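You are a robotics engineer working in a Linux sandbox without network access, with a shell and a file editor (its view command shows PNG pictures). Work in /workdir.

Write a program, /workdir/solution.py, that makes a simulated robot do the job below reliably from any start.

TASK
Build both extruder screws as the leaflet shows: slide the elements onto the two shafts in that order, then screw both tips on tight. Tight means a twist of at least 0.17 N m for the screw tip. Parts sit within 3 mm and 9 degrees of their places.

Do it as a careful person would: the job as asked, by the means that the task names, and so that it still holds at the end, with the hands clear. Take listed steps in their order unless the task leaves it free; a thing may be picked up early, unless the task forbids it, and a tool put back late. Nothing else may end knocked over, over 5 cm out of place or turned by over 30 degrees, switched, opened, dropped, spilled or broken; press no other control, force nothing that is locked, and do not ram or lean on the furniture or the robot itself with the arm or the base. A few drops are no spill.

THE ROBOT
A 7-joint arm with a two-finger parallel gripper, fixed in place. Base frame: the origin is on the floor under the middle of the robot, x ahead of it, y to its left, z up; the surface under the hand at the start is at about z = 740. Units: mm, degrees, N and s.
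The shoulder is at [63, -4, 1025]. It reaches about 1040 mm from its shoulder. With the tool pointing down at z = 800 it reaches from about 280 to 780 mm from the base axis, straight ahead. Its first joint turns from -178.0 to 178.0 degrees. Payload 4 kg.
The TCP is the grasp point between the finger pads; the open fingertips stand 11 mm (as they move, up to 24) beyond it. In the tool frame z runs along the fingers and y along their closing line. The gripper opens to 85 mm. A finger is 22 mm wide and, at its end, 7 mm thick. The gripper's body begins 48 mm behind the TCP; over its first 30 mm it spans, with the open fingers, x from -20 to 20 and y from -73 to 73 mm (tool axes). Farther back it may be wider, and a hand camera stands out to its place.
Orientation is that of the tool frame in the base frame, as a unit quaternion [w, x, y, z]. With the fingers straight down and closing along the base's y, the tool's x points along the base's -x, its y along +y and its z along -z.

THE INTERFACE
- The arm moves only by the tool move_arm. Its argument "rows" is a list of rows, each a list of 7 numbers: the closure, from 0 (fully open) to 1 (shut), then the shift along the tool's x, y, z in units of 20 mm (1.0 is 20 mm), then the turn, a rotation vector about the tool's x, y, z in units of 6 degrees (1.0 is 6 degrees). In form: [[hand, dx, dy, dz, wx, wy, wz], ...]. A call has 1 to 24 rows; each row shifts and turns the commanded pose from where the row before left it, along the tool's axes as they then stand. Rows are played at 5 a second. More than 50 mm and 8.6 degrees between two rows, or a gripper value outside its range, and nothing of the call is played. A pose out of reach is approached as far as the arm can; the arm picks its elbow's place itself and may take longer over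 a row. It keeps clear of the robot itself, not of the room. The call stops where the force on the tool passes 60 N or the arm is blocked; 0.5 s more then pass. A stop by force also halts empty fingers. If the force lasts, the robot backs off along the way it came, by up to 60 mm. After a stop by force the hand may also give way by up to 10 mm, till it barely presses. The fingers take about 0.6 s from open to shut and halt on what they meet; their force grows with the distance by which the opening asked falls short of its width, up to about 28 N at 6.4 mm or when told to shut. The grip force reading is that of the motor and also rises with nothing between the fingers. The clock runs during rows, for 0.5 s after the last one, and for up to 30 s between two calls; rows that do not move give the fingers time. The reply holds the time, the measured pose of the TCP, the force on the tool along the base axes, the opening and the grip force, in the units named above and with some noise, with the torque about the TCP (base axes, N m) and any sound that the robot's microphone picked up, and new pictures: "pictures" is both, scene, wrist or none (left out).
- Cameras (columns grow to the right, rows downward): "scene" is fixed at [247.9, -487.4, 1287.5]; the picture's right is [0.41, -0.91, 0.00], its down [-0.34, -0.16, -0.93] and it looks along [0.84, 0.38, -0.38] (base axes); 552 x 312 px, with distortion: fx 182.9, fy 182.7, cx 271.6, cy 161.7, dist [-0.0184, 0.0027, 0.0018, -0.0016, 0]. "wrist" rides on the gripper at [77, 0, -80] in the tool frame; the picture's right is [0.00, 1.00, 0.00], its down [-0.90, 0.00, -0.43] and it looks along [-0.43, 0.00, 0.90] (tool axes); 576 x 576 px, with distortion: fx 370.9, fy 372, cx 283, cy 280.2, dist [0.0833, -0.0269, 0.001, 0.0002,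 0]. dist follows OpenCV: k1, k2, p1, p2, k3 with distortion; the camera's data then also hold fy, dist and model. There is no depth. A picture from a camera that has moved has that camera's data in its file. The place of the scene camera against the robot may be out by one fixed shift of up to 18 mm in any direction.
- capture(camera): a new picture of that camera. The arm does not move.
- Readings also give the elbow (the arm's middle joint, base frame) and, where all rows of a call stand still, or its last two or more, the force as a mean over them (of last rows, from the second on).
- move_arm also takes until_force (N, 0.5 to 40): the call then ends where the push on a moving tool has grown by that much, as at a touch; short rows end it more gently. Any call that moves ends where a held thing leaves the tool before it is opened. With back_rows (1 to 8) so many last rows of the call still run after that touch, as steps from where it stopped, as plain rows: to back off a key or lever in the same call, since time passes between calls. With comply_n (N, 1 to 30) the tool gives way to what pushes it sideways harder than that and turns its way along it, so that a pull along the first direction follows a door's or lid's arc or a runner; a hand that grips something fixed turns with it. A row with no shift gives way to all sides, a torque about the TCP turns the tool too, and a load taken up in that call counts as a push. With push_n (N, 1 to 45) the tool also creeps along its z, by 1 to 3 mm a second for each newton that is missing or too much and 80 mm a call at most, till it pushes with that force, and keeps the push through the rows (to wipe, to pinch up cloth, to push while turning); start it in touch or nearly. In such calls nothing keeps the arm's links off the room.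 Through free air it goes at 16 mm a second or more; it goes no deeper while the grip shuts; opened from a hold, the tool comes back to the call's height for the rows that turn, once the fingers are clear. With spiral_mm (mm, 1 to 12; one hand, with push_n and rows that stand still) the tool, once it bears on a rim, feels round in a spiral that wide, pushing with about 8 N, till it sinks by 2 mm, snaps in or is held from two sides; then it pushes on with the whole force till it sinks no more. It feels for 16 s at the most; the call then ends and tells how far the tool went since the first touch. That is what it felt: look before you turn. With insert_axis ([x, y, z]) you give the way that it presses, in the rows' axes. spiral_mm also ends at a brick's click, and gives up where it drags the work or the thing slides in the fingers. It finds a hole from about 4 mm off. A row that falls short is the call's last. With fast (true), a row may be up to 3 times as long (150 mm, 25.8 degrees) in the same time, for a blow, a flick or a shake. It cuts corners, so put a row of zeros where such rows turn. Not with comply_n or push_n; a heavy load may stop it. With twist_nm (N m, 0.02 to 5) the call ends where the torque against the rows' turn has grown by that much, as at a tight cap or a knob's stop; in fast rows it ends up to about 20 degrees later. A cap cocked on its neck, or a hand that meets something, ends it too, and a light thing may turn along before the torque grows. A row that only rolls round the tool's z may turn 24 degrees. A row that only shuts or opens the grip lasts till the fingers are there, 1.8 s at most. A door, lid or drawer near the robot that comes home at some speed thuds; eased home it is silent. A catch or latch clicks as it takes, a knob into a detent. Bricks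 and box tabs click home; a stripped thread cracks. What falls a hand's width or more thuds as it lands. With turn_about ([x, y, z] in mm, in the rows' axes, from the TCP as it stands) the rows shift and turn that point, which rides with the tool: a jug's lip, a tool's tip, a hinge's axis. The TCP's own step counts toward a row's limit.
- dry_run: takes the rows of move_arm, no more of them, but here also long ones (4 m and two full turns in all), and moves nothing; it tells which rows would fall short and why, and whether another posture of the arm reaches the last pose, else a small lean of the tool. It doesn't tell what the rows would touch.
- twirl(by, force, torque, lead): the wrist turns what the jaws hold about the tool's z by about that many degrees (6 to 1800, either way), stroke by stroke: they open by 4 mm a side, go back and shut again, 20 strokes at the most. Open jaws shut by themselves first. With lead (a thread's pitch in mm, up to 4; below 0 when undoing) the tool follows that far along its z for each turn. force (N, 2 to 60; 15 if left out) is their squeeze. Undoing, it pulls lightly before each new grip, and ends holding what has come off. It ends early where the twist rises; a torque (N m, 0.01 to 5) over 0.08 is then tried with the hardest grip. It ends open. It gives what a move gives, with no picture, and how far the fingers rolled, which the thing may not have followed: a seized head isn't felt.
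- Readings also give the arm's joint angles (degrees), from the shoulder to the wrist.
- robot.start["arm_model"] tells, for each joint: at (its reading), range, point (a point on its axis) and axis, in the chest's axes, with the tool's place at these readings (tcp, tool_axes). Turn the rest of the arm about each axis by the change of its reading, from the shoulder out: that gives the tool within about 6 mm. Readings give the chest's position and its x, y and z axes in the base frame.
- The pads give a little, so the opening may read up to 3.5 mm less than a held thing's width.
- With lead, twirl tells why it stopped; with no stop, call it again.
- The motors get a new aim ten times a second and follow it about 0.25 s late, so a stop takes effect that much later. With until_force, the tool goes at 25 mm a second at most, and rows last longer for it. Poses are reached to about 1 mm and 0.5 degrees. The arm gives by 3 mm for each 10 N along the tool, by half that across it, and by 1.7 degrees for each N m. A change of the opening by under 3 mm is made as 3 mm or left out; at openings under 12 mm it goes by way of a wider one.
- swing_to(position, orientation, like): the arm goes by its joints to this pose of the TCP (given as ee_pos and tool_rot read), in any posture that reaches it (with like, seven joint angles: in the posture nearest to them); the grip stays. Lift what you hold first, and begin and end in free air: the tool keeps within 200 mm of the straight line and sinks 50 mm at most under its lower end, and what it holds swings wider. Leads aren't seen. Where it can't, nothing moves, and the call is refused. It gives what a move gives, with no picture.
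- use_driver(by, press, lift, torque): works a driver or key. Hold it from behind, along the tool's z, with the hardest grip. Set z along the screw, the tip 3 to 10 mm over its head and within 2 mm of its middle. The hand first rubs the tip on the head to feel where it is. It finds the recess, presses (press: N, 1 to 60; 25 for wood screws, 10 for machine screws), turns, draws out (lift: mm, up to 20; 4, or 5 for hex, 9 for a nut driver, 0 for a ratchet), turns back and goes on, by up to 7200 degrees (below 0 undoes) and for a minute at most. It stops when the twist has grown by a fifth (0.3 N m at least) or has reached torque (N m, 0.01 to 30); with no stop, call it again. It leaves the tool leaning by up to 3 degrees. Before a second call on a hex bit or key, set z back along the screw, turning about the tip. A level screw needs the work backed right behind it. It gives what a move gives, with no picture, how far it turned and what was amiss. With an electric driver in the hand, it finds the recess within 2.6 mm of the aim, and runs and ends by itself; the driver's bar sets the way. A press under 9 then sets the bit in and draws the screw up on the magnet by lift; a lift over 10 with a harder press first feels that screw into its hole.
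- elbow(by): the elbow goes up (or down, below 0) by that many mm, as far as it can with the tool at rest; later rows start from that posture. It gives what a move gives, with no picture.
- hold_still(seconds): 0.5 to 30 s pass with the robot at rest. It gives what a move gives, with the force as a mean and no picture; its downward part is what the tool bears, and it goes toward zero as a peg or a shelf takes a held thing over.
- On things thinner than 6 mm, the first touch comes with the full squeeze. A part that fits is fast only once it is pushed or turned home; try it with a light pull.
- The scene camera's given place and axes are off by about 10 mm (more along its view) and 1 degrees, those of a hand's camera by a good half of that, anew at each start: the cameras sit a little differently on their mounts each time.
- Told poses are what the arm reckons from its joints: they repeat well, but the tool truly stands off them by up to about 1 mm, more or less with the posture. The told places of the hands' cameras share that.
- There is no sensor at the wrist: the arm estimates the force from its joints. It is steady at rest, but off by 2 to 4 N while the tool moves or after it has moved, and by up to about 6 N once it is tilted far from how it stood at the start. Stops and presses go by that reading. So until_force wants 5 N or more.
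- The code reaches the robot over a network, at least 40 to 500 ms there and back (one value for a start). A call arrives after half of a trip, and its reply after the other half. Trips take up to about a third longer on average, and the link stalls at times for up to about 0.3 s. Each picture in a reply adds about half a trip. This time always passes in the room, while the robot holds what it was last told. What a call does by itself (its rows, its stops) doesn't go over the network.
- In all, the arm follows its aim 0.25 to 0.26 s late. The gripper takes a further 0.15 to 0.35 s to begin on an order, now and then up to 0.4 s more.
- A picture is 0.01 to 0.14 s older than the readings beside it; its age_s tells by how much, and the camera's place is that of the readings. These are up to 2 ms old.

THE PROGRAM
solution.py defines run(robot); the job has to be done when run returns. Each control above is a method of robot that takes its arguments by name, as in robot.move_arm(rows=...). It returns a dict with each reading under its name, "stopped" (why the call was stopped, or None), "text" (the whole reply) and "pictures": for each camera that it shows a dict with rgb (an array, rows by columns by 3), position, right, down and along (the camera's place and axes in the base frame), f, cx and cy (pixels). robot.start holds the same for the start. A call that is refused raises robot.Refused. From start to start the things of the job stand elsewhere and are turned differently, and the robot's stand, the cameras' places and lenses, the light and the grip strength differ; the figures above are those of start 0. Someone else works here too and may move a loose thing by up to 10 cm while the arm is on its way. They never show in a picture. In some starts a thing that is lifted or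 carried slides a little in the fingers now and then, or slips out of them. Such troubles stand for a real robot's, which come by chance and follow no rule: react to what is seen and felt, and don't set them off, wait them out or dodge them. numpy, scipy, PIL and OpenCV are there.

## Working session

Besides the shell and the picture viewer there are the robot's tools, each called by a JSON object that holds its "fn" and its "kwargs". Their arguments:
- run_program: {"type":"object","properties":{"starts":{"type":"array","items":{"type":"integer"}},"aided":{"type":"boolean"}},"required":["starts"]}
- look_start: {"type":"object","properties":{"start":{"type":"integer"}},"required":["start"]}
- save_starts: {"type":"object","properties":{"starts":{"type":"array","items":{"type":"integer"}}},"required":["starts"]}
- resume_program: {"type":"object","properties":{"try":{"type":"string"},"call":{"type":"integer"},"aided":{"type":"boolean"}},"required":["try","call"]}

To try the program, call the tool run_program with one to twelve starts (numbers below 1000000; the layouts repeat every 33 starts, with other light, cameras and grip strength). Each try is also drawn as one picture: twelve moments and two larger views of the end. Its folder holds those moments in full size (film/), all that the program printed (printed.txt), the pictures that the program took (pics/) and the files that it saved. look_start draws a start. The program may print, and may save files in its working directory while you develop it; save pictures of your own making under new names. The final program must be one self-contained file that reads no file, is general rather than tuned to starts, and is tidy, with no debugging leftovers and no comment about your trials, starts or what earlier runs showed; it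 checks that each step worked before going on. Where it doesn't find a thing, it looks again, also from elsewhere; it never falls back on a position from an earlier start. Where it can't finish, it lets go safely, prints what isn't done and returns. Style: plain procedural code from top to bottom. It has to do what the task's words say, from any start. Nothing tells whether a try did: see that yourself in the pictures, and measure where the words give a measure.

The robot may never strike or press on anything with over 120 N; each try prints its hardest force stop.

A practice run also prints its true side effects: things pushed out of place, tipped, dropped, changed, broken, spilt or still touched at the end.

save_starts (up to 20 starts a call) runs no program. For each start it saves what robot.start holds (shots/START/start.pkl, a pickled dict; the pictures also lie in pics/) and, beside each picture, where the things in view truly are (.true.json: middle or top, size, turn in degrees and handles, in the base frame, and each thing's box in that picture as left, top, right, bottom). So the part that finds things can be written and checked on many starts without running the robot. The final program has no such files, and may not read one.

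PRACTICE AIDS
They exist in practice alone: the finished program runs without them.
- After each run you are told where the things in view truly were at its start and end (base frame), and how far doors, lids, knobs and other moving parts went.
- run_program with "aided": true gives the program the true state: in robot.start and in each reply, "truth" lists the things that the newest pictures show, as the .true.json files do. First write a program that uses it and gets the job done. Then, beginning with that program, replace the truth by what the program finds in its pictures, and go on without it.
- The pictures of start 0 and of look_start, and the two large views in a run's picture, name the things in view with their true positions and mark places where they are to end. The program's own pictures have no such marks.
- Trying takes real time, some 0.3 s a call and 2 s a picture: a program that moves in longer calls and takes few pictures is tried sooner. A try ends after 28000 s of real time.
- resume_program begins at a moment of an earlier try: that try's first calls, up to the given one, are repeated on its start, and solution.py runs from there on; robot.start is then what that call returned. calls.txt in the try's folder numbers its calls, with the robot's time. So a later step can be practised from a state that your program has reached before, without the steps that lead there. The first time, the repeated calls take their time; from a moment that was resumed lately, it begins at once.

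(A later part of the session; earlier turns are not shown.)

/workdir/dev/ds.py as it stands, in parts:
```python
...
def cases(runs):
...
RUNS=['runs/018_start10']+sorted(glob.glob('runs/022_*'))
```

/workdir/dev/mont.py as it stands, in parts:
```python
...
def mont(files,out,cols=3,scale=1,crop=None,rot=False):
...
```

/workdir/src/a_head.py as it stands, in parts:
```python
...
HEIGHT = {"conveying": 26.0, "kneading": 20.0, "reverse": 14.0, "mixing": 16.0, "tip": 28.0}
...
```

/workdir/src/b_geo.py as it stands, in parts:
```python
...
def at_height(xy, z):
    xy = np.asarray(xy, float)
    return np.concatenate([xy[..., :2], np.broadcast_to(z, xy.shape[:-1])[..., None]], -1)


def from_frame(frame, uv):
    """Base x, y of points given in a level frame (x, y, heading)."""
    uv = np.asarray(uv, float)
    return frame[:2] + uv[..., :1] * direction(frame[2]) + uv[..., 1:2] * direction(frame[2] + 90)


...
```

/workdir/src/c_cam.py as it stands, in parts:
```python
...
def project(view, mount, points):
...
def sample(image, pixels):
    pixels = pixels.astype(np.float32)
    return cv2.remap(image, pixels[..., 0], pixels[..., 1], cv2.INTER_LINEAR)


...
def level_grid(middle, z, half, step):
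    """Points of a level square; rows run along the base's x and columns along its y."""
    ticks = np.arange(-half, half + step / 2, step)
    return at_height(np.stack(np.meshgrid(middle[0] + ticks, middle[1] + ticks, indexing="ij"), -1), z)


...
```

```bash
cd /workdir; cat src/e_stand.py src/f_parts.py src/g_fit.py
```

```text
# ---------------------------------------------------------------- the stand

def teal_mask(rgb, white):
    r, g, b = np.moveaxis(cv2.GaussianBlur(rgb, (0, 0), 1.0) / white + 0.02, -1, 0)
    return ((r < 0.86 * g) & (b > 0.85 * g) & (b < 1.25 * g) & (g > 0.12)).astype(np.uint8)


def spot_plate(w, view):
    """The level frame of the largest teal patch that could be the plate, and whether it is all in view."""
    place, axes = camera_pose(view, w.mount)
    grid = level_grid(place + axes[:, 2] * (PLATE_Z - place[2]) / axes[2, 2], PLATE_Z, 600, 2.0)
    teal = teal_mask(sample(view.rgb, project(view, w.mount, grid)), table_colour(view))
    teal = cv2.morphologyEx(teal, cv2.MORPH_OPEN, np.ones((3, 3), np.uint8))
    teal = cv2.morphologyEx(teal, cv2.MORPH_CLOSE, np.ones((15, 15), np.uint8))
    count, labels = cv2.connectedComponents(teal)
    patches = [grid[labels == i][:, :2] for i in range(1, count)]
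    patches = [p for p in patches if 500 < len(p) < 7000]
    if not patches:
        return None, False
    nearest = min(patches, key=lambda p: np.linalg.norm(p.mean(0) - SHOULDER[:2]))
    middle, size, angle = cv2.minAreaRect(nearest.astype(np.float32))
    heading = angle if size[0] < size[1] else angle + 90
    heading = azimuth(middle) + wrap(heading - azimuth(middle), 180)
    whole = np.all(np.abs(np.sort(size) - 2 * PLATE_HALF - 6) < 20)
    return np.array([*middle, heading]), whole


def peak(scores):
    """Row, column (to a fraction of a cell) and value of the highest score; None if it lies on the border."""
    i, j = np.unravel_index(np.argmax(scores), scores.shape)
    if not (0 < i < scores.shape[0] - 1 and 0 < j < scores.shape[1] - 1):
        return None
    fraction = [(a - c) / (2 * (a + c - 2 * b) - 1e-9) for a, b, c in (scores[i - 1:i + 2, j], scores[i, j - 1:j + 2])]
    return np.array([i, j]) + fraction, scores[i, j]


def find_plate_screws(w, view, reach):
    """Pixels of the plate's corner screws that show within reach (mm) of where they are expected."""
    step, found = 0.4, {}
    rim = np.linalg.norm(level_grid((0, 0), 0, 6.0, step), axis=-1)
    template = np.clip(4.5 - rim, 0, 1).astype(np.float32)
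    sight = open_sight(view, w.mount)
    for index, screw in enumerate(from_frame(w.stand, PLATE_SCREWS)):
        grid = level_grid(screw, PLATE_Z + 1, 6.0 + reach, step)
        pixels = project(view, w.mount, grid)
        patch = sample(view.rgb, pixels)
        redness = (patch[..., 0] - patch[..., 1]) / (patch.sum(-1) + 10)
        best = peak(cv2.matchTemplate(redness, template, cv2.TM_CCOEFF_NORMED))
        if best is not None and best[1] > 0.75 and sample(sight, pixels).min() > 0.5:
            found[index] = project(view, w.mount, at_height(screw + best[0] * step - reach, PLATE_Z + 1))
    return found


def fingertip_corners(view):
    """The outer corners of the two fingertips on the camera's side, in the tool frame."""
    return np.array([[11.0, side * (view.width / 2 + 7.0), fingertip_z(view.width)] for side in (-1, 1)])


def find_fingertips(w, views, reach):
    """Pixels of the fingertips' corners, which stay put while the bench passes behind them."""
    view, step, found = views[-1], 0.2, []
    shade = np.percentile([v.rgb.sum(-1) for v in views], 60, axis=0).astype(np.float32)
    ticks = np.arange(-reach - 5, reach + 5 + step / 2, step)
    outward, beyond = np.meshgrid(ticks, ticks, indexing="ij")
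    for corner in fingertip_corners(view):
        def pixels(a, b):
            offset = np.stack([0 * a, np.sign(corner[1]) * a, b], -1)
            return project(view, w.mount, view.tcp + (corner + offset) @ view.tool.T)
        patch = cv2.GaussianBlur(sample(shade, pixels(outward, beyond)), (0, 0), 1.5)
        side_edge, end_edge = np.gradient(patch)
        side_edge = cv2.filter2D(side_edge, -1, np.r_[np.ones(22), np.zeros(29)][None])
        end_edge = cv2.filter2D(end_edge, -1, np.r_[np.ones(22), np.zeros(29)][:, None])
        best = peak(np.sqrt(np.maximum(side_edge, 0) * np.maximum(end_edge, 0))[25:-25, 25:-25])
        if best is None:
            return None
        found.append(pixels(*(best[0] * step - reach)))
    return np.array(found)


def fit_stand(w, views, reach):
    """Fits the stand's place and the camera's seat on its mount to the plate's screws in all views."""
    sightings = [(view, find_plate_screws(w, view, reach)) for view in views]
    sightings = [(view, list(found), np.array(list(found.values()))) for view, found in sightings if len(found) > 1]
    if not sightings:
        return 0

    def misfit(x):
        screws = at_height(from_frame(x[6:9], PLATE_SCREWS), PLATE_Z + 1 + x[9])
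        errors = [(project(view, x[:6], screws[which]) - pixels).ravel() for view, which, pixels in sightings]
        return np.concatenate(errors + [x[:3] / 12, x[3:6] / 1.5, x[9:] / 2])

    fit = least_squares(misfit, np.r_[w.mount, w.stand, 0.0], loss="soft_l1", f_scale=0.7)
    w.mount, w.stand = fit.x[:6], fit.x[6:9]
    return int(np.sum(np.abs(fit.fun[:-7]).reshape(-1, 2).max(1) < 2))


# ---------------------------------------------------------------- the leaflet and the loose parts

def find_leaflet(w, views):
    """The level frame at the middle of the leaflet's foot, behind the stand; None if none shows."""
    us, vs = np.arange(100.0, 400.0), np.arange(-380.0, 381.0, 4.0)
    best = (0.0, None)
    shades = [np.log(v.rgb.sum(-1) + 10) for v in views]
    sights = [bench_sight(w, v) for v in views]
    for turn in np.arange(-12.0, 12.1, 1.0):
        frame = w.stand + [0, 0, turn]
        points = at_height(from_frame(frame, np.stack(np.meshgrid(us, vs, indexing="ij"), -1)), TABLE_Z)
        total, weight = 0.0, 0.01
        for view, shade, sight in zip(views, shades, sights):
            pixels = project(view, w.mount, points)
            seen = cv2.erode(sample(sight, pixels), np.ones((9, 1), np.uint8))
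            total = total + seen * np.gradient(cv2.GaussianBlur(sample(shade, pixels), (3, 5), 1.0), axis=0)
            weight = weight + seen
        edge = np.clip(np.abs(total / weight) / 0.02, 0, 1)
        line = cv2.blur(edge, (int(2 * LEAFLET_HALF / 4), 1), borderType=cv2.BORDER_CONSTANT)
        rows = np.flatnonzero(line.max(1) > 0.7)
        if len(rows):
            row = rows[0] + np.argmax(line[rows[0]:rows[0] + 4].max(1))
            foot = np.array([*from_frame(frame, [us[row], vs[np.argmax(line[row])]]), frame[2]])
            score = line[row].max() + (us[-1] - into_frame(w.stand, foot)[0]) / 100
            best = max(best, (score, foot), key=lambda pair: pair[0])
    return best[1]


def column_outline(middle, radius, low, high):
    ring = middle + radius * direction(np.arange(0, 360, 30))
    return np.vstack([at_height(ring, low), at_height(ring, high)])


def bench_sight(w, view):
    """Mask of the pixels that neither the hand, the stand nor the leaflet fills."""
    mask = open_sight(view, w.mount)
    plate = box_corners(*[(-half - 1, half + 1) for half in PLATE_HALF], (TABLE_Z, PLATE_Z))
    solids = [at_height(from_frame(w.stand, plate[:, :2]), plate[:, 2])]
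    for shaft, top in zip(from_frame(w.stand, SHAFTS), w.stack_top):
        solids += [column_outline(shaft, 19, PLATE_Z, top), column_outline(shaft, 10, top, SHAFT_TOP_Z + 2)]
    if w.leaflet is not None:
        sheet = np.array([[u, v * (LEAFLET_HALF + 6), z] for u, z in ((-4, TABLE_Z), (185, 1006)) for v in (-1, 1)])
        solids.append(at_height(from_frame(w.leaflet, sheet[:, :2]), sheet[:, 2]))
    for solid in solids:
        blot(mask, outline_in_view(view, w.mount, solid))
    return mask


def outline_in_view(view, mount, corners):
    """Pixels whose hull covers the part of a convex solid that lies in the camera's field."""
    share = np.linspace(0, 1, 25)[:, None, None, None]
    points = (corners[:, None] * share + corners[None] * (1 - share)).reshape(-1, 3)
    place, axes = camera_pose(view, mount)
    q = (points - place) @ axes
    inside = np.abs(q[:, :2]).max(1) < 1.3 * q[:, 2]
    return project(view, mount, points[inside]) if inside.any() else np.full((1, 2), -9.0)


def disc(inner, outer, step):
    rim = np.linalg.norm(level_grid((0, 0), 0, outer, step), axis=-1)
    kernel = ((rim >= inner) & (rim <= outer)).astype(np.float32)
    return kernel / kernel.sum()


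def colour_masks(relative):
    """Which pixels have each kind's colour; relative holds colours as multiples of the bench's."""
    r, g, b = np.moveaxis(relative, -1, 0) + 0.03
    warm = r > 1.3 * b
    return {"reverse": b > 1.5 * r, "mixing": warm & (g > 0.67 * r), "tip": (r > 1.6 * b) & (g <= 0.67 * r),
            "kneading": ~warm & (b < 1.5 * r) & (r > 0.8 * g) & (g < 0.5)}


def identify(w, view, sight, xy, ground):
    """Kind and middle of the part that lies near xy; ground is the bench's colour there."""
    step = 0.75
    grid = level_grid(xy, TABLE_Z + 10, 27, step)
    pixels = project(view, w.mount, grid)
    relative = cv2.GaussianBlur(sample(view.rgb, pixels), (0, 0), 1.0) / ground
    seen = sample(sight, pixels) > 0.99
    near = seen & (np.linalg.norm(grid[..., :2] - xy, axis=-1) < 22)
    masks = {kind: mask & near for kind, mask in colour_masks(relative).items()}
    area = {kind: mask.sum() * step ** 2 for kind, mask in masks.items()}
    kind = max(("reverse", "mixing", "tip"), key=area.get)
    if area[kind] < 110:
        body = near & (np.linalg.norm(grid[..., :2] - xy, axis=-1) < 14)
        kind = "kneading" if area["kneading"] > 330 and np.percentile(relative[body, 1], 60) < 0.52 else "conveying"
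    if kind == "conveying":
        grid = level_grid(xy, TABLE_Z + HEIGHT[kind], 24, step)
        shade = np.log(sample(view.rgb, project(view, w.mount, grid)).sum(-1) + 20)
        quarters = np.array_split(direction(np.arange(0, 360, 15)), 4)
        rims = [np.mean([window(shade, 9 * d / step, 33) for d in quarter], axis=0) for quarter in quarters]
        hole = window(cv2.filter2D(shade, -1, disc(0, 6, step)), np.zeros(2), 33)
        best = peak(np.min(rims, axis=0) + np.mean(rims, axis=0) - 2 * hole)
        return kind, xy + (best[0] - 16) * step if best else xy
    count, labels, stats, _ = cv2.connectedComponentsWithStats(masks[kind].astype(np.uint8))
    points = grid[labels == 1 + np.argmax(stats[1:, cv2.CC_STAT_AREA])][:, :2]
    hull = cv2.moments(cv2.convexHull((points - xy).astype(np.float32)))
    middle = xy + np.array([hull["m10"], hull["m01"]]) / max(hull["m00"], 1)
    place, _ = camera_pose(view, w.mount)
    return kind, middle + (place[:2] - middle) * (min(HEIGHT[kind], 20) / 2 - 10) / (place[2] - TABLE_Z - 10)


def spot_parts(w, view):
    """The parts that a view shows on the bench, and a test for places where it shows bare bench."""
    step, level = 1.5, TABLE_Z + 13
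    place, _ = camera_pose(view, w.mount)
    height, sight, white = place[2] - level, bench_sight(w, view), table_colour(view)
    grid = level_grid(place, level, step * round(0.9 * height / step), step)
    pixels = project(view, w.mount, grid)
    seen = sample(sight, pixels) > 0.99
    rgb = sample(cv2.GaussianBlur(view.rgb, (0, 0), max(0.6, 220 / height)), pixels)
    filled = np.where(seen[..., None], rgb, white)
    ground = cv2.resize(cv2.medianBlur(filled[::2, ::2].astype(np.uint8), 27), rgb.shape[1::-1]).astype(np.float32) + 1
    tint, relative = np.log(ground / white), np.log((rgb + 2) / ground)
    bench = (np.ptp(tint, axis=-1) < 0.15) & (tint.mean(-1) > -0.7)
    slope = np.hypot(*np.gradient(np.log(rgb.mean(-1) + 8))) / step
    busy = (slope > 0.035) | (np.abs(relative.mean(-1)) > 0.33) | (np.ptp(relative, axis=-1) > 0.25) | ~bench
    busy = cv2.morphologyEx((busy & seen).astype(np.float32), cv2.MORPH_CLOSE, (disc(0, 3, step) > 0).astype(np.uint8))

    def share(inner, outer):
        kernel = disc(inner, outer, step)
        visible = cv2.filter2D(seen.astype(np.float32), -1, kernel, borderType=cv2.BORDER_CONSTANT)
        return cv2.filter2D(busy * seen, -1, kernel, borderType=cv2.BORDER_CONSTANT) / (visible + 1e-3), visible

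    (core, core_seen), (body, body_seen), (around, around_seen) = share(0, 10.5), share(0, 18), share(25.5, 33)
    score = core * core_seen + body * body_seen - around
    tops = (score == cv2.dilate(score, np.ones((21, 21), np.uint8))) & (core > 0.75) & (body > 0.42) & (around < 0.3)
    parts = []
    for i, j in zip(*np.nonzero(tops & bench & (body_seen > 0.8) & (around_seen > 0.5))):
        slant = np.linalg.norm(grid[i, j, :2] - place[:2]) / height
        if slant < 0.8 and all(np.linalg.norm(grid[i, j, :2] - p.xy) > 22 for p in parts):
            kind, xy = identify(w, view, sight, grid[i, j, :2], ground[i, j])
            doubt = height / 400 + 2 * slant + 25 * (1 - body_seen[i, j])
            parts.append(SimpleNamespace(kind=kind, xy=xy, doubt=doubt, yaw=None))

    def is_bare(xy):
        i, j = np.round((xy - grid[0, 0, :2]) / step).astype(int)
        return 0 <= min(i, j) and max(i, j) < len(grid) and core_seen[i, j] > 0.8 and core[i, j] < 0.3

    return parts, is_bare


# ---------------------------------------------------------------- measuring one part

def edge_maps(w, view, grid, step):
    """How fast each colour's logarithm changes along a grid's rows and columns, per mm."""
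    pixel = np.linalg.norm(grid.mean((0, 1)) - view.place) / view.focal[0]
    rgb = cv2.GaussianBlur(sample(view.rgb, project(view, w.mount, grid)), (0, 0), max(0.5 * pixel, 0.25) / step)
    slopes = np.array(np.gradient(np.log(rgb + 8), axis=(0, 1)), np.float32) / step
    return slopes * max(1.0, pixel / 0.45)


def across(slopes, angle, length, step):
    """Strength of straight edges of a given length that face in one direction."""
    normal = direction(angle)
    offsets = level_grid((0, 0), 0, step * np.ceil(length / 2 / step + 1), step)[..., :2]
    kernel = np.maximum(1 - np.abs(offsets @ normal) / step, 0) * (np.abs(offsets @ direction(angle + 90)) < length / 2)
    mean = cv2.filter2D((normal[0] * slopes[0] + normal[1] * slopes[1]).astype(np.float32), -1, kernel / kernel.sum())
    return np.sqrt(np.mean(mean ** 2, axis=-1))


def fit_bore(w, view, xy, z, reach):
    """Middle, facing (modulo 60 degrees) and distinctness of the six-sided bore in a level top face near xy."""
    place, _ = camera_pose(view, w.mount)
    step = 0.25 if place[2] - z < 220 else 0.5
    size = 2 * int(reach / step) + 1
    slopes = edge_maps(w, view, level_grid(xy, z, step * round((reach + 12) / step), step), step)
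    angles = np.arange(0.0, 180.0, 3.0)
    edges = [across(slopes, angle, 6.5, step) for angle in angles]
    level = 0.04 + 2 * np.median(edges)
    sunk = (place[:2] - xy) / (place[2] - z)
    scores = np.zeros((20, size, size))
    for k, (angle, edge) in enumerate(zip(angles, edges)):
        edge = edge / (edge + level)
        for normal in direction([angle, angle + 180]):
            scores[k % 20] += window(edge, BORE_MOUTH * normal / step, size) / 9
            scores[k % 20] += window(edge, (BORE * normal + sunk) / step, size) / 18
    k = int(np.argmax(scores.max((1, 2))))
    best = peak(scores[k])
    if best is None:
        return np.array(xy), 0.0, 0.0
    i, j = np.round(best[0]).astype(int)
    around = scores[:, i, j]
    wave = np.sum(around * np.exp(2j * np.pi * np.arange(20) / 20))
    return xy + (best[0] - size // 2) * step, np.degrees(np.angle(wave)) / 6, float(np.ptp(around))
```

```bash
cd /workdir; cat src/h_plan.py src/i_survey.py src/j_act.py src/k_main.py
```

```text
# ---------------------------------------------------------------- choosing how to hold the hand

def box_surface(box, spacing):
    ticks = [np.linspace(low, high, int(np.ceil((high - low) / spacing)) + 1) for low, high in box]
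    points = np.stack(np.meshgrid(*ticks, indexing="ij"), -1).reshape(-1, 3)
    return points[np.any(np.isclose(points[:, :, None], np.array(box, float)), axis=(1, 2))]


def finger_points(opening):
    return np.vstack([box_surface(box, 4 if box[2][1] > 0 else 8) for box in finger_boxes(opening)])


def body_points():
    """The gripper's body, the camera and the wrist, in the tool frame."""
    boxes = [((-21, 21), (-40, 40), (-80, -48)), ((-55, -30), (-20, 20), (-127, -78)),
             ((30, 100), (-20, 20), (-122, -78)), ((30, 82), (-46, 46), (-168, -132))]
    ring = 39 * direction(np.arange(0, 360, 15))
    return np.vstack([box_surface(box, 9) for box in boxes] + [at_height(ring, z) for z in np.arange(-80, -330, -10.0)])


def gap(beside, above):
    """Distance to an upright solid, from the distances beside it and above it."""
    return np.where((beside > 0) & (above > 0), np.hypot(beside, above), np.maximum(beside, above))


def shaft_columns(w, which=(0, 1)):
    shafts = from_frame(w.stand, SHAFTS)
    return [(shafts[i], radius, top) for i in which
            for radius, top in ((17.5, SEAT_Z), (14.5, w.stack_top[i]), (7.0, SHAFT_TOP_Z))]


def clearance(w, points, columns):
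    """Least distance of each set of points from the columns, the plate, the leaflet and the back of the bench."""
    x, y, z = np.moveaxis(points.astype(np.float32), -1, 0)
    u, v = np.moveaxis(np.abs(into_frame(w.stand, points)) - PLATE_HALF, -1, 0)
    least = gap(gap(u, v), z - PLATE_Z)
    u, v = np.moveaxis(into_frame(w.leaflet, points), -1, 0)
    least = np.minimum(least, gap(np.abs(v) - LEAFLET_HALF, 0.57 * (z - TABLE_Z) - 0.82 * u) - 3)
    least = np.minimum(least, np.minimum(gap(100 - u, z - 890), 180 - u))
    for xy, radius, top in columns:
        least = np.minimum(least, gap(np.hypot(x - xy[0], y - xy[1]) - radius, z - top))
    return least.min(-1)


def reach_cost(place, fingers):
    """0 where the arm takes that TCP place and finger direction with ease, inf where it cannot."""
    wrist = place - WRIST_TO_TCP * fingers - SHOULDER
    out, span = np.hypot(wrist[..., 0], wrist[..., 1]), np.linalg.norm(wrist, axis=-1)
    rise = np.arctan2(wrist[..., 2], out)
    upper = rise + np.arccos(np.clip((UPPER_ARM ** 2 + span ** 2 - FOREARM ** 2) / (2 * UPPER_ARM * span), -1, 1))
    fore = rise - np.arccos(np.clip((FOREARM ** 2 + span ** 2 - UPPER_ARM ** 2) / (2 * FOREARM * span), -1, 1))
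    along = np.sum(wrist[..., :2] * fingers[..., :2], -1) / out
    bend = np.degrees(np.arctan2(along * np.sin(fore) - fingers[..., 2] * np.cos(fore),
                                 along * np.cos(fore) + fingers[..., 2] * np.sin(fore)))
    cost = np.maximum(span - 690, 0) / 15 + np.maximum(15 - bend, 0) / 12 + np.maximum(np.degrees(upper) - 78, 0) / 6
    return np.where((span < 728) & (span > 275) & (bend < 112) & (upper < np.radians(87)), cost, np.inf)


def grasp_offset(heading, tilt, back=0.0):
    """From the foot of a part's axis to the TCP that grasps it, with the fingertips just off the bench."""
    cos, sin = direction(tilt)
    return at_height(-(12 * sin + back) * direction(heading), 2 + 24 * cos + 11 * abs(sin))


def pose_costs(xy, foot_z, headings, tilt, back):
    """TCP places, tool axes and reach costs for a part with its foot at one place, for many headings."""
    axes = np.array([tool_axes(h, tilt) for h in headings])
    places = at_height(xy, foot_z) + grasp_offset(headings, tilt, back)
    cost = reach_cost(places, axes[:, :, 2]) + reach_cost(at_height(places, TRAVEL_Z), axes[:, :, 2])
    return places, axes, cost + ((headings - azimuth(xy)) / 75) ** 4 / 3


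def tightness(room, ample):
    return np.where(room > 0.5, 12 * (np.maximum(ample - room, 0) / ample) ** 2, np.inf)


def grasp_options(w, part):
    """Every clear and reachable way to grasp an upright part, with its cost."""
    headings = azimuth(part.xy) + np.arange(-135.0, 136.0, 5.0)
    others = [(p.xy, RADIUS[p.kind] + 1, TABLE_Z + 29) for p in w.parts
              if p is not part and np.linalg.norm(p.xy - part.xy) < 130]
    opening, options = 2 * RADIUS[part.kind] + 13, []
    fingers, body = finger_points(opening), body_points()
    for tilt, tilt_cost in TILTS.items():
        for back in (0.0, 4.0) if tilt > 20 else (0.0,):
            places, axes, cost = pose_costs(part.xy, TABLE_Z, headings, tilt, back)
            ok = np.isfinite(cost)
            if ok.any():
                rooms = [clearance(w, places[ok, None] + points @ axes[ok].transpose(0, 2, 1), others + shaft_columns(w))
                         for points in (fingers, body)]
                costs = cost[ok] + tightness(rooms[0], 9) + tightness(rooms[1] - 2, 14) + tilt_cost + back / 4
                options += [SimpleNamespace(heading=h, tilt=tilt, back=back, opening=opening, cost=c, room=min(a, b))
                            for h, c, a, b in zip(headings[ok], costs, *rooms) if np.isfinite(c)]
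    return options


def threading_table(w, shaft, tilt):
    """For each heading: the cost of lowering an element along a shaft, and how low its foot can be taken."""
    xy, seat = from_frame(w.stand, SHAFTS[shaft]), w.stack_top[shaft]
    headings = azimuth(xy) + np.arange(-120.0, 121.0, 5.0)
    columns = shaft_columns(w, [1 - shaft]) + shaft_columns(w, [shaft])[2:]
    hand = np.vstack([finger_points(42.0)[::3], body_points()])
    depths, costs = np.unique(np.maximum(seat, [836.0, 850.0, 862.0, 878.0, 898.0])), []
    for depth in depths:
        places, axes, cost = pose_costs(xy, depth, headings, tilt, 2.0)
        room = clearance(w, places[:, None] + hand @ axes.transpose(0, 2, 1), columns)
        costs.append(maximum_filter1d(np.minimum(cost + tightness(room - 3, 8), IMPOSSIBLE), 3) + (depth - depths[0]) / 8)
    return SimpleNamespace(headings=headings, costs=np.min(costs, axis=0), depths=depths[np.argmin(costs, axis=0)])


def threading_plan(w, table, kind, turn):
    """Cost, heading and lowest foot height for an element whose lobes are turned that far from the hand's heading."""
    period = 60 if kind == "mixing" else 180
    headings = w.stand[2] + 90 - wrap(turn, period) + period * np.arange(-6, 7)
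    costs = np.interp(headings, table.headings, table.costs, left=IMPOSSIBLE, right=IMPOSSIBLE)
    heading = headings[np.argmin(costs)]
    return costs.min(), heading, table.depths[np.argmin(np.abs(table.headings - heading))]


def choose_grasp(w, part, tables):
    """The best grasp. It is marked direct if the part can go from it to the shaft without being set down."""
    options = grasp_options(w, part)
    for option in options:
        if part.kind == "tip":
            onward = IMPOSSIBLE if option.tilt else 0.0
        elif option.tilt not in tables:
            onward = IMPOSSIBLE
        elif part.yaw is None:
            onward = tables[option.tilt].costs.min()
        else:
            onward = threading_plan(w, tables[option.tilt], part.kind, part.yaw - option.heading)[0]
        option.direct = onward < DETOUR
        option.cost += min(onward, DETOUR)
    return min(options, key=lambda option: option.cost, default=None)


# ---------------------------------------------------------------- looking round

def update_map(w, view):
    """Enters what a view shows into the list of loose parts."""
    found, is_bare = spot_parts(w, view)
    w.parts = [part for part in w.parts if not is_bare(part.xy)]
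    for new in found:
        known = next((part for part in w.parts if np.linalg.norm(part.xy - new.xy) < 22), None)
        if known is None:
            w.parts.append(new)
        elif new.doubt < 1.25 * known.doubt:
            known.kind, known.xy, known.doubt = new.kind, new.xy, new.doubt


def find_stand(w, first_view):
    """Looks for the stand until it is seen whole from above, and returns that view."""
    guess, _ = spot_plate(w, first_view)
    targets = [SHOULDER[:2] + 560 * direction(angle) for angle in (0, 35, 70, -35, -70)]
    while guess is not None or targets:
        for _ in range(3):
            view = look_from_above(w, targets.pop(0) if guess is None else guess[:2], by_joints=True)
            guess, whole = spot_plate(w, view)
            if whole:
                w.stand = guess
                if fit_stand(w, [view], 12) >= 3:
                    return view
            if guess is None:
                break
        guess = None
    raise Trouble("the stand with the shafts was not found")


def survey(w, first_view):
    """Measures the stand and the camera's seat, and finds the leaflet and the parts."""
    views = [find_stand(w, first_view)]
    for uv in [(-140, 0), (-140, 260), (130, 260), (130, 0), (130, -260), (-140, -260)]:
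        views.append(look_from_above(w, from_frame(w.stand, uv)))
    for turn, tilt, above_axis in [(-80, 25, 10), (-40, 0, 15), (0, 10, -5), (40, 0, 15), (80, 25, 10)]:
        views.append(look_along(w, at_height(w.stand, PLATE_Z), w.stand[2] + turn, tilt, above_axis))
    if min([fit_stand(w, views, reach) for reach in (12, 4, 3)][1:]) < 12:
        raise Trouble("the stand could not be measured")
    w.leaflet = find_leaflet(w, views)
    for view in views:
        update_map(w, view)


def search(w, kind):
    """Looks over the whole bench, nearest places first, until a part of that kind shows."""
    targets = [SHOULDER[:2] + out * direction(angle) for out, gap in ((400, 36), (700, 20))
               for angle in azimuth(w.stand) + np.arange(-72 // gap, 72 // gap + 1) * gap]
    while targets and not any(part.kind == kind for part in w.parts):
        targets.sort(key=lambda target: np.linalg.norm(target - w.place[:2]))
        update_map(w, look_from_above(w, targets.pop(0)))


def look_at_shafts(w):
    """A slanted view of both shafts, always from the same place."""
    side = 55 if azimuth(w.stand) < w.stand[2] else -55
    return look_along(w, at_height(w.stand, 850), azimuth(w.stand) + side, 35, 18)


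# ---------------------------------------------------------------- picking and placing

def is_held(w, kind):
    return abs(w.reading["width"] + 0.5 - 2 * RADIUS[kind]) < 3


def tcp_for_foot(grasp, xy, foot_z, heading):
    return at_height(xy, foot_z) + grasp_offset(heading, grasp.tilt, grasp.back)


def held_foot(w, grasp):
    """Where the foot of the held part is."""
    return np.array(w.reading["ee_pos"]) - grasp_offset(w.heading, grasp.tilt, grasp.back)


def choose_part(w, kind, tables):
    """The part of a kind that is easiest to take, and the grasp for it."""
    search(w, kind)
    choices = [(part, choose_grasp(w, part, tables)) for part in w.parts if part.kind == kind]
    choices = [(part, grasp) for part, grasp in choices if grasp is not None]
    if not choices:
        raise Trouble(f"no {kind} part was found within reach")
    return min(choices, key=lambda choice: choice[1].cost + choice[0].doubt / 2)


def hover(w, part, grasp):
    rise(w)
    set_opening(w, grasp.opening)
    travel(w, at_height(tcp_for_foot(grasp, part.xy, TABLE_Z, grasp.heading), TRAVEL_Z), grasp.heading, grasp.tilt)


def pick(w, kind, tables):
    """Takes a part of that kind off the bench. Returns the grasp, or None if the part wasn't taken."""
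    part, grasp = choose_part(w, kind, tables)
    hover(w, part, grasp)
    view = take_view(w)
    update_map(w, view)
    if not any(p is part for p in w.parts) or part.kind != kind:
        return None
    seen = measure_part(w, view, kind, part.xy, TABLE_Z, 4)
    if seen is not None:
        part.xy, part.yaw = seen.xy, seen.yaw
    grasp = choose_grasp(w, part, tables)
    if grasp is None:
        return None
    if (grasp.heading, grasp.tilt) != (w.heading, w.tilt):
        hover(w, part, grasp)
    move(w, tcp_for_foot(grasp, part.xy, TABLE_Z + 45, grasp.heading), settle=2)
    seen = measure_part(w, take_view(w), kind, part.xy, TABLE_Z, 5)
    if seen is None or np.linalg.norm(seen.xy - part.xy) > 4:
        return None
    part.xy, part.yaw = seen.xy, seen.yaw
    approach = [[*tcp_for_foot(grasp, part.xy, z, grasp.heading), grasp.heading, grasp.tilt] for z in (TABLE_Z + 34, TABLE_Z)]
    if not follow(w, np.array([[*w.place, w.heading, w.tilt]] + approach), 5, 1, until_force=8):
        return None
    set_opening(w, 0)
    if not is_held(w, kind):
        set_opening(w, grasp.opening)
        return None
    w.parts = [p for p in w.parts if p is not part]
    grasp.kind, grasp.turn = kind, part.yaw - grasp.heading
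    rise(w)
    return grasp if is_held(w, kind) else None


def set_aside(w, grasp):
    """Stands the held part on an open piece of the bench, where it can be taken in any way."""
    spots = np.array([SHOULDER[:2] + out * direction(azimuth(w.stand) + angle)
                      for out in range(400, 581, 20) for angle in range(-40, 41, 2)])
    others = np.array([part.xy for part in w.parts] + [SHOULDER[:2]])
    free = np.linalg.norm(spots[:, None] - others, axis=-1).min(1)
    off_stand = np.linalg.norm(spots[:, None] - from_frame(w.stand, SHAFTS), axis=-1).min(1)
    score = np.minimum(free, 90) + np.minimum(off_stand, 170) - np.linalg.norm(spots - w.place[:2], axis=1) / 20
    for spot in spots[np.argsort(-score)[:40]]:
        part = SimpleNamespace(kind=grasp.kind, xy=spot, doubt=2.0, yaw=None)
        options = [option for option in grasp_options(w, part) if option.tilt == grasp.tilt]
        if options:
            heading = min(options, key=lambda option: option.cost).heading
            travel(w, at_height(tcp_for_foot(grasp, spot, TABLE_Z, heading), TRAVEL_Z), heading, grasp.tilt)
            move(w, tcp_for_foot(grasp, spot, TABLE_Z + 36, heading))
            move(w, tcp_for_foot(grasp, spot, TABLE_Z - 1, heading), step=3, until_force=6)
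            if held_foot(w, grasp)[2] < TABLE_Z + 10:
                set_opening(w, grasp.opening)
                w.parts.append(part)
                return
    raise Trouble("no free place was found to set a part down")


def measure_in_hand(w, grasp):
    """Corrects the grasp by where the held part is seen to be."""
    foot = held_foot(w, grasp)
    seen = measure_part(w, take_view(w), grasp.kind, foot[:2], foot[2], 5)
    if seen is not None:
        grasp.back += (seen.xy - foot[:2]) @ direction(w.heading)
        grasp.turn += wrap(seen.yaw - w.heading - grasp.turn, 60)


# ---------------------------------------------------------------- the elements

def lower(w, grasp, xy, foot_z, step):
    """Lowers the held part until its foot is at that height or something bears it. Returns the height reached."""
    move(w, tcp_for_foot(grasp, xy, foot_z, w.heading), step=step, until_force=8)
    return held_foot(w, grasp)[2]


def find_stub(w, grasp, shaft_xy, heading, goal_z):
    """Feels round for the place where the held part sinks over the shaft's end. Returns it, or None."""
    for offset in [(0, 0), (2.5, 0), (-2.5, 0), (0, 2.5), (0, -2.5), (5, 0), (-5, 0)]:
        xy = from_frame(np.array([*shaft_xy, heading]), offset)
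        if not (is_held(w, grasp.kind) and move(w, tcp_for_foot(grasp, xy, SHAFT_TOP_Z + 6, heading), heading, step=20)):
            return None
        if lower(w, grasp, xy, goal_z, 2) < SHAFT_TOP_Z - 3.5:
            return xy
        move(w, w.place + [0, 0, 7])
    return None


def thread_element(w, grasp, shaft, table):
    """Slides the held element down a shaft and lets go of it. Tells whether it went on."""
    shaft_xy, seat = from_frame(w.stand, SHAFTS[shaft]), w.stack_top[shaft]
    measure_in_hand(w, grasp)
    _, heading, depth = threading_plan(w, table, grasp.kind, grasp.turn)
    travel(w, at_height(tcp_for_foot(grasp, shaft_xy, 0, heading), TRAVEL_Z), heading, grasp.tilt)
    take_view(w)
    xy = find_stub(w, grasp, shaft_xy, heading, HEX_TOP_Z - 10)
    if xy is None:
        return False
    for twist in (9, -9, 18, -18, 27, -27):
        if held_foot(w, grasp)[2] < HEX_TOP_Z - 6:
            break
        move(w, w.place + [0, 0, 3])
        move(w, tcp_for_foot(grasp, xy, HEX_TOP_Z + 3, heading + twist), heading + twist, settle=1)
        lower(w, grasp, xy, HEX_TOP_Z - 10, 2)
    if held_foot(w, grasp)[2] > HEX_TOP_Z - 6:
        return False
    lower(w, grasp, xy, max(depth, seat + 6), 5)
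    if depth <= seat:
        lower(w, grasp, xy, seat - 3, 2)
    set_opening(w, grasp.opening)
    return True


# ---------------------------------------------------------------- the tips

def holds_against_pull(w):
    """Whether the gripped tip stays put under a light pull."""
    start, before = w.place, w.robot.hold_still(seconds=0.5)["ft_force"][2]
    move(w, start + [0, 0, 6], step=3)
    pull = before - w.reading["ft_force"][2]
    move(w, start, step=3)
    return pull > 4


def screw_tip(w, grasp, shaft):
    """Sets the held tip on a shaft and screws it tight. Tells whether it went on."""
    shaft_xy = from_frame(w.stand, SHAFTS[shaft])
    ahead = azimuth(shaft_xy)
    measure_in_hand(w, grasp)
    travel(w, at_height(tcp_for_foot(grasp, shaft_xy, 0, ahead + 80), TRAVEL_Z), ahead + 80, 0.0)
    take_view(w)
    xy = find_stub(w, grasp, shaft_xy, ahead + 80, HEX_TOP_Z)
    if xy is None:
        return False
    move(w, tcp_for_foot(grasp, xy, held_foot(w, grasp)[2] - 2.5, ahead - 80), ahead - 80)
    if not holds_against_pull(w):
        return False
    set_opening(w, grasp.opening)
    grasp.back = 0.0
    for _ in range(9):
        roll(w, grasp.opening, ahead + 120)
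        move(w, tcp_for_foot(grasp, xy, HEX_TOP_Z + 0.5, w.heading), tilt=0.0)
        roll(w, 0, ahead - 120)
    roll(w, grasp.opening, ahead + 60)
    for _ in range(3):
        move(w, tcp_for_foot(grasp, xy, HEX_TOP_Z + 0.5, w.heading), tilt=0.0)
        w.reading = w.robot.twirl(by=360, force=60, torque=TIGHT)
        adopt_measured_pose(w)
        if w.reading["stopped"]:
            break
    return True


# ---------------------------------------------------------------- the job

def fit_part(w, kind, shaft):
    """Gets one part of that kind onto a shaft."""
    tables = {} if kind == "tip" else {tilt: threading_table(w, shaft, tilt) for tilt in TILTS if tilt > 20}
    for _ in range(12):
        grasp = pick(w, kind, tables)
        if grasp is None:
            continue
        if grasp.direct:
            done = screw_tip(w, grasp, shaft) if kind == "tip" else thread_element(w, grasp, shaft, tables[grasp.tilt])
            if done:
                w.stack_top[shaft] += HEIGHT[kind]
                look_at_shafts(w)
                return
        if is_held(w, kind):
            set_aside(w, grasp)
        else:
            update_map(w, look_from_above(w, w.place))
    raise Trouble(f"the {kind} part would not go onto its shaft")


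def run(robot):
    first_view = make_view(robot.start["pictures"]["wrist"], robot.start)
    w = SimpleNamespace(robot=robot, reading=robot.start, closure=0.0, mount=np.zeros(6), stand=None, leaflet=None,
                        camera_in_tool=(first_view.place - first_view.tcp) @ first_view.tool,
                        stack_top=[SEAT_Z, SEAT_Z], parts=[])
    adopt_measured_pose(w)
    steps = [(kind, shaft) for kind in ORDER + ["tip"] for shaft in (0, 1)]
    try:
        survey(w, first_view)
        set_opening(w, 42)
        look_at_shafts(w)
        while steps:
            fit_part(w, *steps[0])
            steps.pop(0)
        print("Both screws are built and their tips are tight.")
    except (Trouble, robot.Refused) as trouble:
        print(f"Stopped: {trouble}. Not done: " + ", ".join(f"{kind} on shaft {shaft + 1}" for kind, shaft in steps))
    rise(w)
```

```bash
cd /workdir; cat dev/ld.py dev/ds.py dev/tail_log.py dev/tail_truth.py dev/t16.py; ls; ls tries 2>/dev/null | tail -20; nproc; free -g
```

```text
import pickle,glob,sys,json,os
sys.path.insert(0,'/workdir/dev'); from mont import mont
import numpy as np
np.set_printoptions(suppress=True,linewidth=200)
def source(): return ''.join(open(f).read() for f in sorted(glob.glob('/workdir/src/[a-z]_*.py')))
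exec(source())
def load(run,only=None):
    files=sorted(glob.glob(f'{run}/pics/*_wrist.png'),key=lambda f:int(os.path.basename(f).split('_')[0]))[1:]
    if os.path.exists(f'{run}/log.pkl'):
        L=pickle.load(open(f'{run}/log.pkl','rb')); out=[]
        files=files[-len(L):] if len(files)>len(L) else files
        for i,(d,f) in enumerate(zip(L,files)):
            v=SimpleNamespace(**d); v.file=f; v.index=i
            if only is None or only(v): v.rgb=cv2.imread(f)[...,::-1].astype(np.float32); out.append(v)
        return out
    s=int(run.split('start')[1]); d=pickle.load(open(f'/workdir/shots/{s}/start.pkl','rb')); v0=make_view(d['pictures']['wrist'],d)
    out=[]
    for f in files:
        j=json.load(open(f[:-3]+'json')); j['rgb']=cv2.imread(f)[...,::-1]
        v=make_view(j,d); v.tool=v.axes@v0.axes.T@v0.tool; v.tcp=v.place-v.tool@((v0.place-v0.tcp)@v0.tool); v.truth=None; out.append(v)
    return out
def bgr(a,g=1): return (255*np.clip(a[...,::-1]/255,0,1)**g).astype(np.uint8).copy()
from ld import *
KIND={'conveying element':'conveying','kneading block':'kneading','reverse element':'reverse','mixing element':'mixing','screw tip':'tip'}
def views(run,keep):
    L=pickle.load(open(run+'/log.pkl','rb'))
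    files=sorted(glob.glob(f'{run}/pics/*_wrist.png'),key=lambda f:int(os.path.basename(f).split('_')[0]))[1:]
    assert len(files)==len(L),(run,len(files),len(L))
    for i,(d,f) in enumerate(zip(L,files)):
        v=SimpleNamespace(**d); v.index=i; v.file=f; v.run=run
        if keep(v): v.rgb=cv2.imread(f)[...,::-1].astype(np.float32); v.w=SimpleNamespace(mount=L[-1]['mount'] if i<12 else v.mount,stand=v.stand,leaflet=v.leaflet,stack_top=v.stack_top); yield v
def cases(runs):
    for run in runs:
        for v in views(run,lambda v:v.calls or (v.tag[0] in('thread_element','screw_tip') and v.tcp[2]>985)):
            if v.calls:
                kind,xy,z,reach=v.calls[0][:4]; phase='hand' if z>800 else 'hover' if v.tcp[2]>950 else 'near'
            else: xy=v.tcp[:2]; z=v.tcp[2]-27; phase='shaft'; kind=None
            T=[t for t in v.truth or [] if t['name'] in KIND and np.linalg.norm(t['centre'][:2]-xy)<18 and abs(t['foot_top_z'][0]-z)<20]
            if T:
                t=T[0]; yield SimpleNamespace(v=v,kind=KIND[t['name']],phase=phase,guess=xy if phase!='shaft' else np.array(t['centre'][:2]),z=z,xy=np.array(t['centre'][:2]),yaw=t['yaw'],tz=t['foot_top_z'][0],tilt=t['tilt'])
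RUNS=['runs/018_start10']+sorted(glob.glob('runs/022_*'))


import pickle,sys,time
LOG=[]; T0=time.time()
KIND={'conveying element':'conveying','kneading block':'kneading','reverse element':'reverse','mixing element':'mixing','screw tip':'tip'}
def _tag(skip=('g','follow','move','take_view','<module>','run','_run','_tag','wrapped')):
    f=sys._getframe(1); tag=[]
    while f and len(tag)<3:
        if f.f_code.co_name not in skip: tag.append(f.f_code.co_name)
        f=f.f_back
    return tag
class Spy:
    def __init__(s,robot): s.r=robot; s.start=robot.start; s.Refused=robot.Refused; s.truth=robot.start.get('truth'); s.n=0
    def __getattr__(s,name):
        f=getattr(s.r,name)
        def g(**kw):
            r=f(**kw); s.n+=1
            if r.get('truth') is not None: s.truth=r['truth']
            if name!='capture':
                ex=[l for l in r['text'].split('\n') if l.split(':')[0] not in ('time','ee_pos','tool_rot','ft_force','ft_torque','width','gripper_force','joint angles','elbow','chest position','chest axes',"joints allow a turn about the tool's z of",'mean force')]
                R=measured_axes(r)
                TR.write('%d %s %s t%s r%.1f %s h%.0f t%.0f F%s Tz%s w%s g%s j%s %s %s %s\n'%(s.n,'' if name=='move_arm' else name,'<'.join(_tag()[:2]),r.get('time'),time.time()-T0,r.get('ee_pos'),np.degrees(np.arctan2(R[0,1],-R[1,1])),np.degrees(np.arctan2(R[2,0],-R[2,2])),r.get('ft_force'),r.get('ft_torque')[2],r.get('width'),r.get('gripper_force'),np.round(r.get('joint angles',[0])).astype(int).tolist(),{k:v for k,v in kw.items() if k not in('rows','position','orientation','like')} or '',r.get('stopped') or '',(ex or '') if name!='elbow' else ''))
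                if {'screw_tip','tighten'}&set(_tag()) and s.truth: TR.write('      tip %s\n'%[(t['yaw'],t['centre'][2]) for t in s.truth if t['name']=='screw tip' and np.linalg.norm(np.array(t['centre'])-r['ee_pos'])<45])
                pass; TR.flush()
            return r
        return g
_take_view=take_view
def take_view(w):
    v=_take_view(w); d=dict(vars(v)); d['rgb']=None
    d.update(tag=_tag(),truth=w.robot.truth,n=w.robot.n,mount=np.array(w.mount),stand=w.stand,leaflet=w.leaflet,stack_top=list(w.stack_top),joints=w.reading['joint angles'],heading=w.heading,tilt=w.tilt,calls=[])
    near=[(KIND[t['name']],t['centre'],t['yaw'],t['tilt']) for t in w.robot.truth or [] if t['name'] in KIND and np.linalg.norm(np.array(t['centre'])-v.tcp)<45]
    TR.write('%d VIEW %d %s %s\n'%(w.robot.n,len(LOG),'<'.join(d['tag'][:2]),near or ''))
    LOG.append(d); v.index=len(LOG)-1; v.truth=w.robot.truth; return v
def spy_on(name,show=lambda a,r:''):
    f=globals()[name]
    def wrapped(*a,**k):
        r=f(*a,**k); TR.write('   # %s %s\n'%(name,show(a,r))); return r
    globals()[name]=wrapped
def _g(o): return o and 'h%.0f t%.0f back%.1f cost%.1f room%.1f direct%d'%(o.heading,o.tilt,o.back,o.cost,o.room,o.direct)
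spy_on('choose_part',lambda a,r:'%s %s doubt%.1f %s'%(a[1],np.round(r[0].xy),r[0].doubt,_g(r[1])))
spy_on('pick',lambda a,r:_g(r))
spy_on('survey',lambda a,r:'%s %s %s'%(np.round(a[0].stand,1),np.round(a[0].mount,2),sorted(p.kind[0] for p in a[0].parts)))
spy_on('fit_part',lambda a,r:'%s %s DONE'%a[1:])
_run=run
def run(robot):
    global TR
    TR=open('trace.txt','w'); t0=time.time()
    try: _run(Spy(robot))
    finally:
        TR.write('cpu %.0f real %.0f\n'%(time.process_time(),time.time()-t0)); TR.close(); pickle.dump(LOG,open('log.pkl','wb'))
def measure_part(w,view,kind,xy,foot_z,reach):
    LOG[view.index]['calls'].append((kind,np.array(xy),foot_z,reach))
    T=[t for t in view.truth if KIND.get(t['name'])==kind and np.linalg.norm(t['centre'][:2]-xy)<reach+3 and abs(t['foot_top_z'][0]-foot_z)<20]
    TR.write('   # measure %s %s z%.1f -> %s\n'%(kind,np.round(xy,1),foot_z,[(t['centre'],t['foot_top_z'],t['yaw'],t['tilt']) for t in T]))
    return SimpleNamespace(xy=np.array(T[0]['centre'][:2]),yaw=T[0]['yaw']) if T and min(T[0]['tilt'],180-T[0]['tilt'])<25 else None
from ds import *
C=list(cases(RUNS)); print(len(C)); ims=[]; rng=np.random.default_rng(1)
for ph in ('hover','near','hand'):
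  for k in ('conveying','kneading','reverse','mixing','tip'):
    c=[c for c in C if c.kind==k and c.phase==ph]; c=[c[i] for i in np.linspace(0,len(c)-1,12 if k in('conveying','kneading') else 4).astype(int)]
    for x in c:
        g=level_grid((0,0),0,22,.38)[...,:2]; P=at_height(from_frame(np.r_[x.xy,x.yaw],g),x.z+HEIGHT[k])
        ims.append(bgr(sample(x.v.rgb,project(x.v,x.v.w.mount,P)),.6))
mont(ims,'v.png',12,1)
dev
m_s0.png
m_s12.png
m_s24.png
m_w0.png
m_w18.png
m_w27.png
m_w9.png
pics
runs
shots
solution.py
src
start0
stats.py
v.png
v2.png
2
               total        used        free      shared  buff/cache   available
Mem:               3           0           3           0           0           3
Swap:              0           0           0
```

View /workdir/v.png

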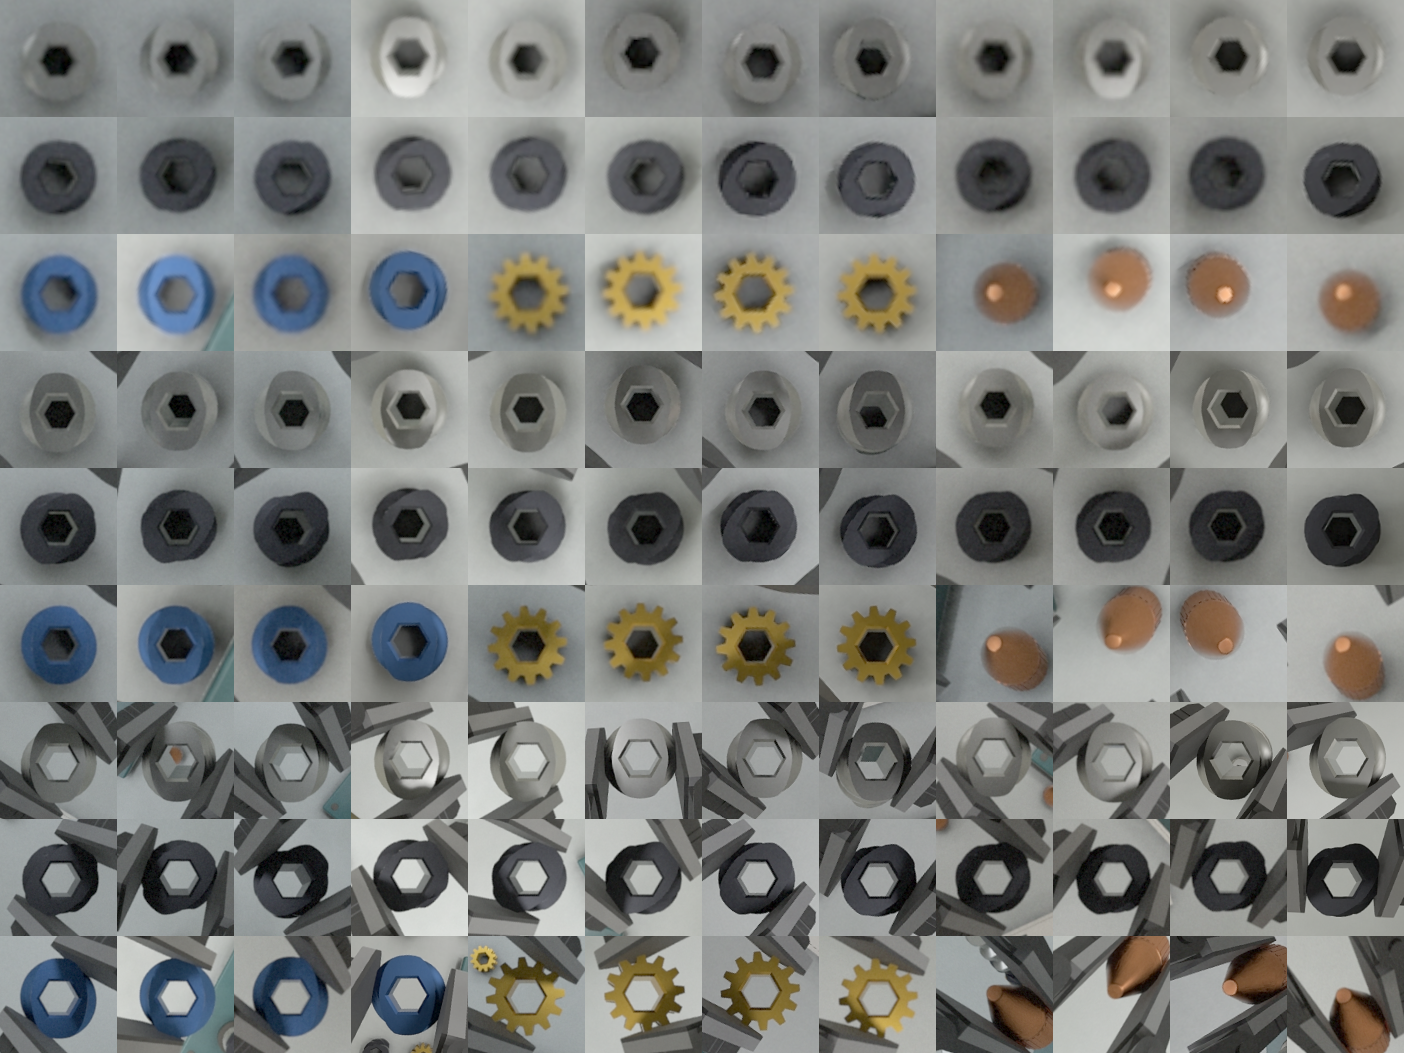

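```bash
cd /workdir; cat > dev/t17.py <<'EOF'
from ds import *
C=list(cases(RUNS)); ims=[]
for ph in ('hover','near','hand'):
  for k in ('conveying','kneading','reverse','mixing','tip'):
    acc=[]
    for x in [c for c in C if c.kind==k and c.phase==ph]:
        g=level_grid((0,0),0,20,.16)[...,:2]; P=at_height(from_frame(np.r_[x.xy,x.yaw],g),x.tz+HEIGHT[k])
        a=np.log(cv2.GaussianBlur(sample(x.v.rgb,project(x.v,x.v.w.mount,P)),(0,0),2 if ph!='hover' else 3)+8)
        e=np.sqrt((np.array(np.gradient(a,axis=(0,1)))**2).sum(0).mean(-1))/.16
        acc.append(e/(e+.06))
    m=np.mean(acc,0); m=(m+m[::-1,::-1])/2
    im=np.repeat((255*np.clip(m/.8,0,1)).astype(np.uint8)[...,None],3,-1).copy()
    for r in (5,10,15): cv2.circle(im,(125,125),int(r/.16),(0,0,120),1)
    ims.append(im)
mont(ims,'v.png',5,1)
EOF
python3 dev/t17.py
```

```text
(no output)
```

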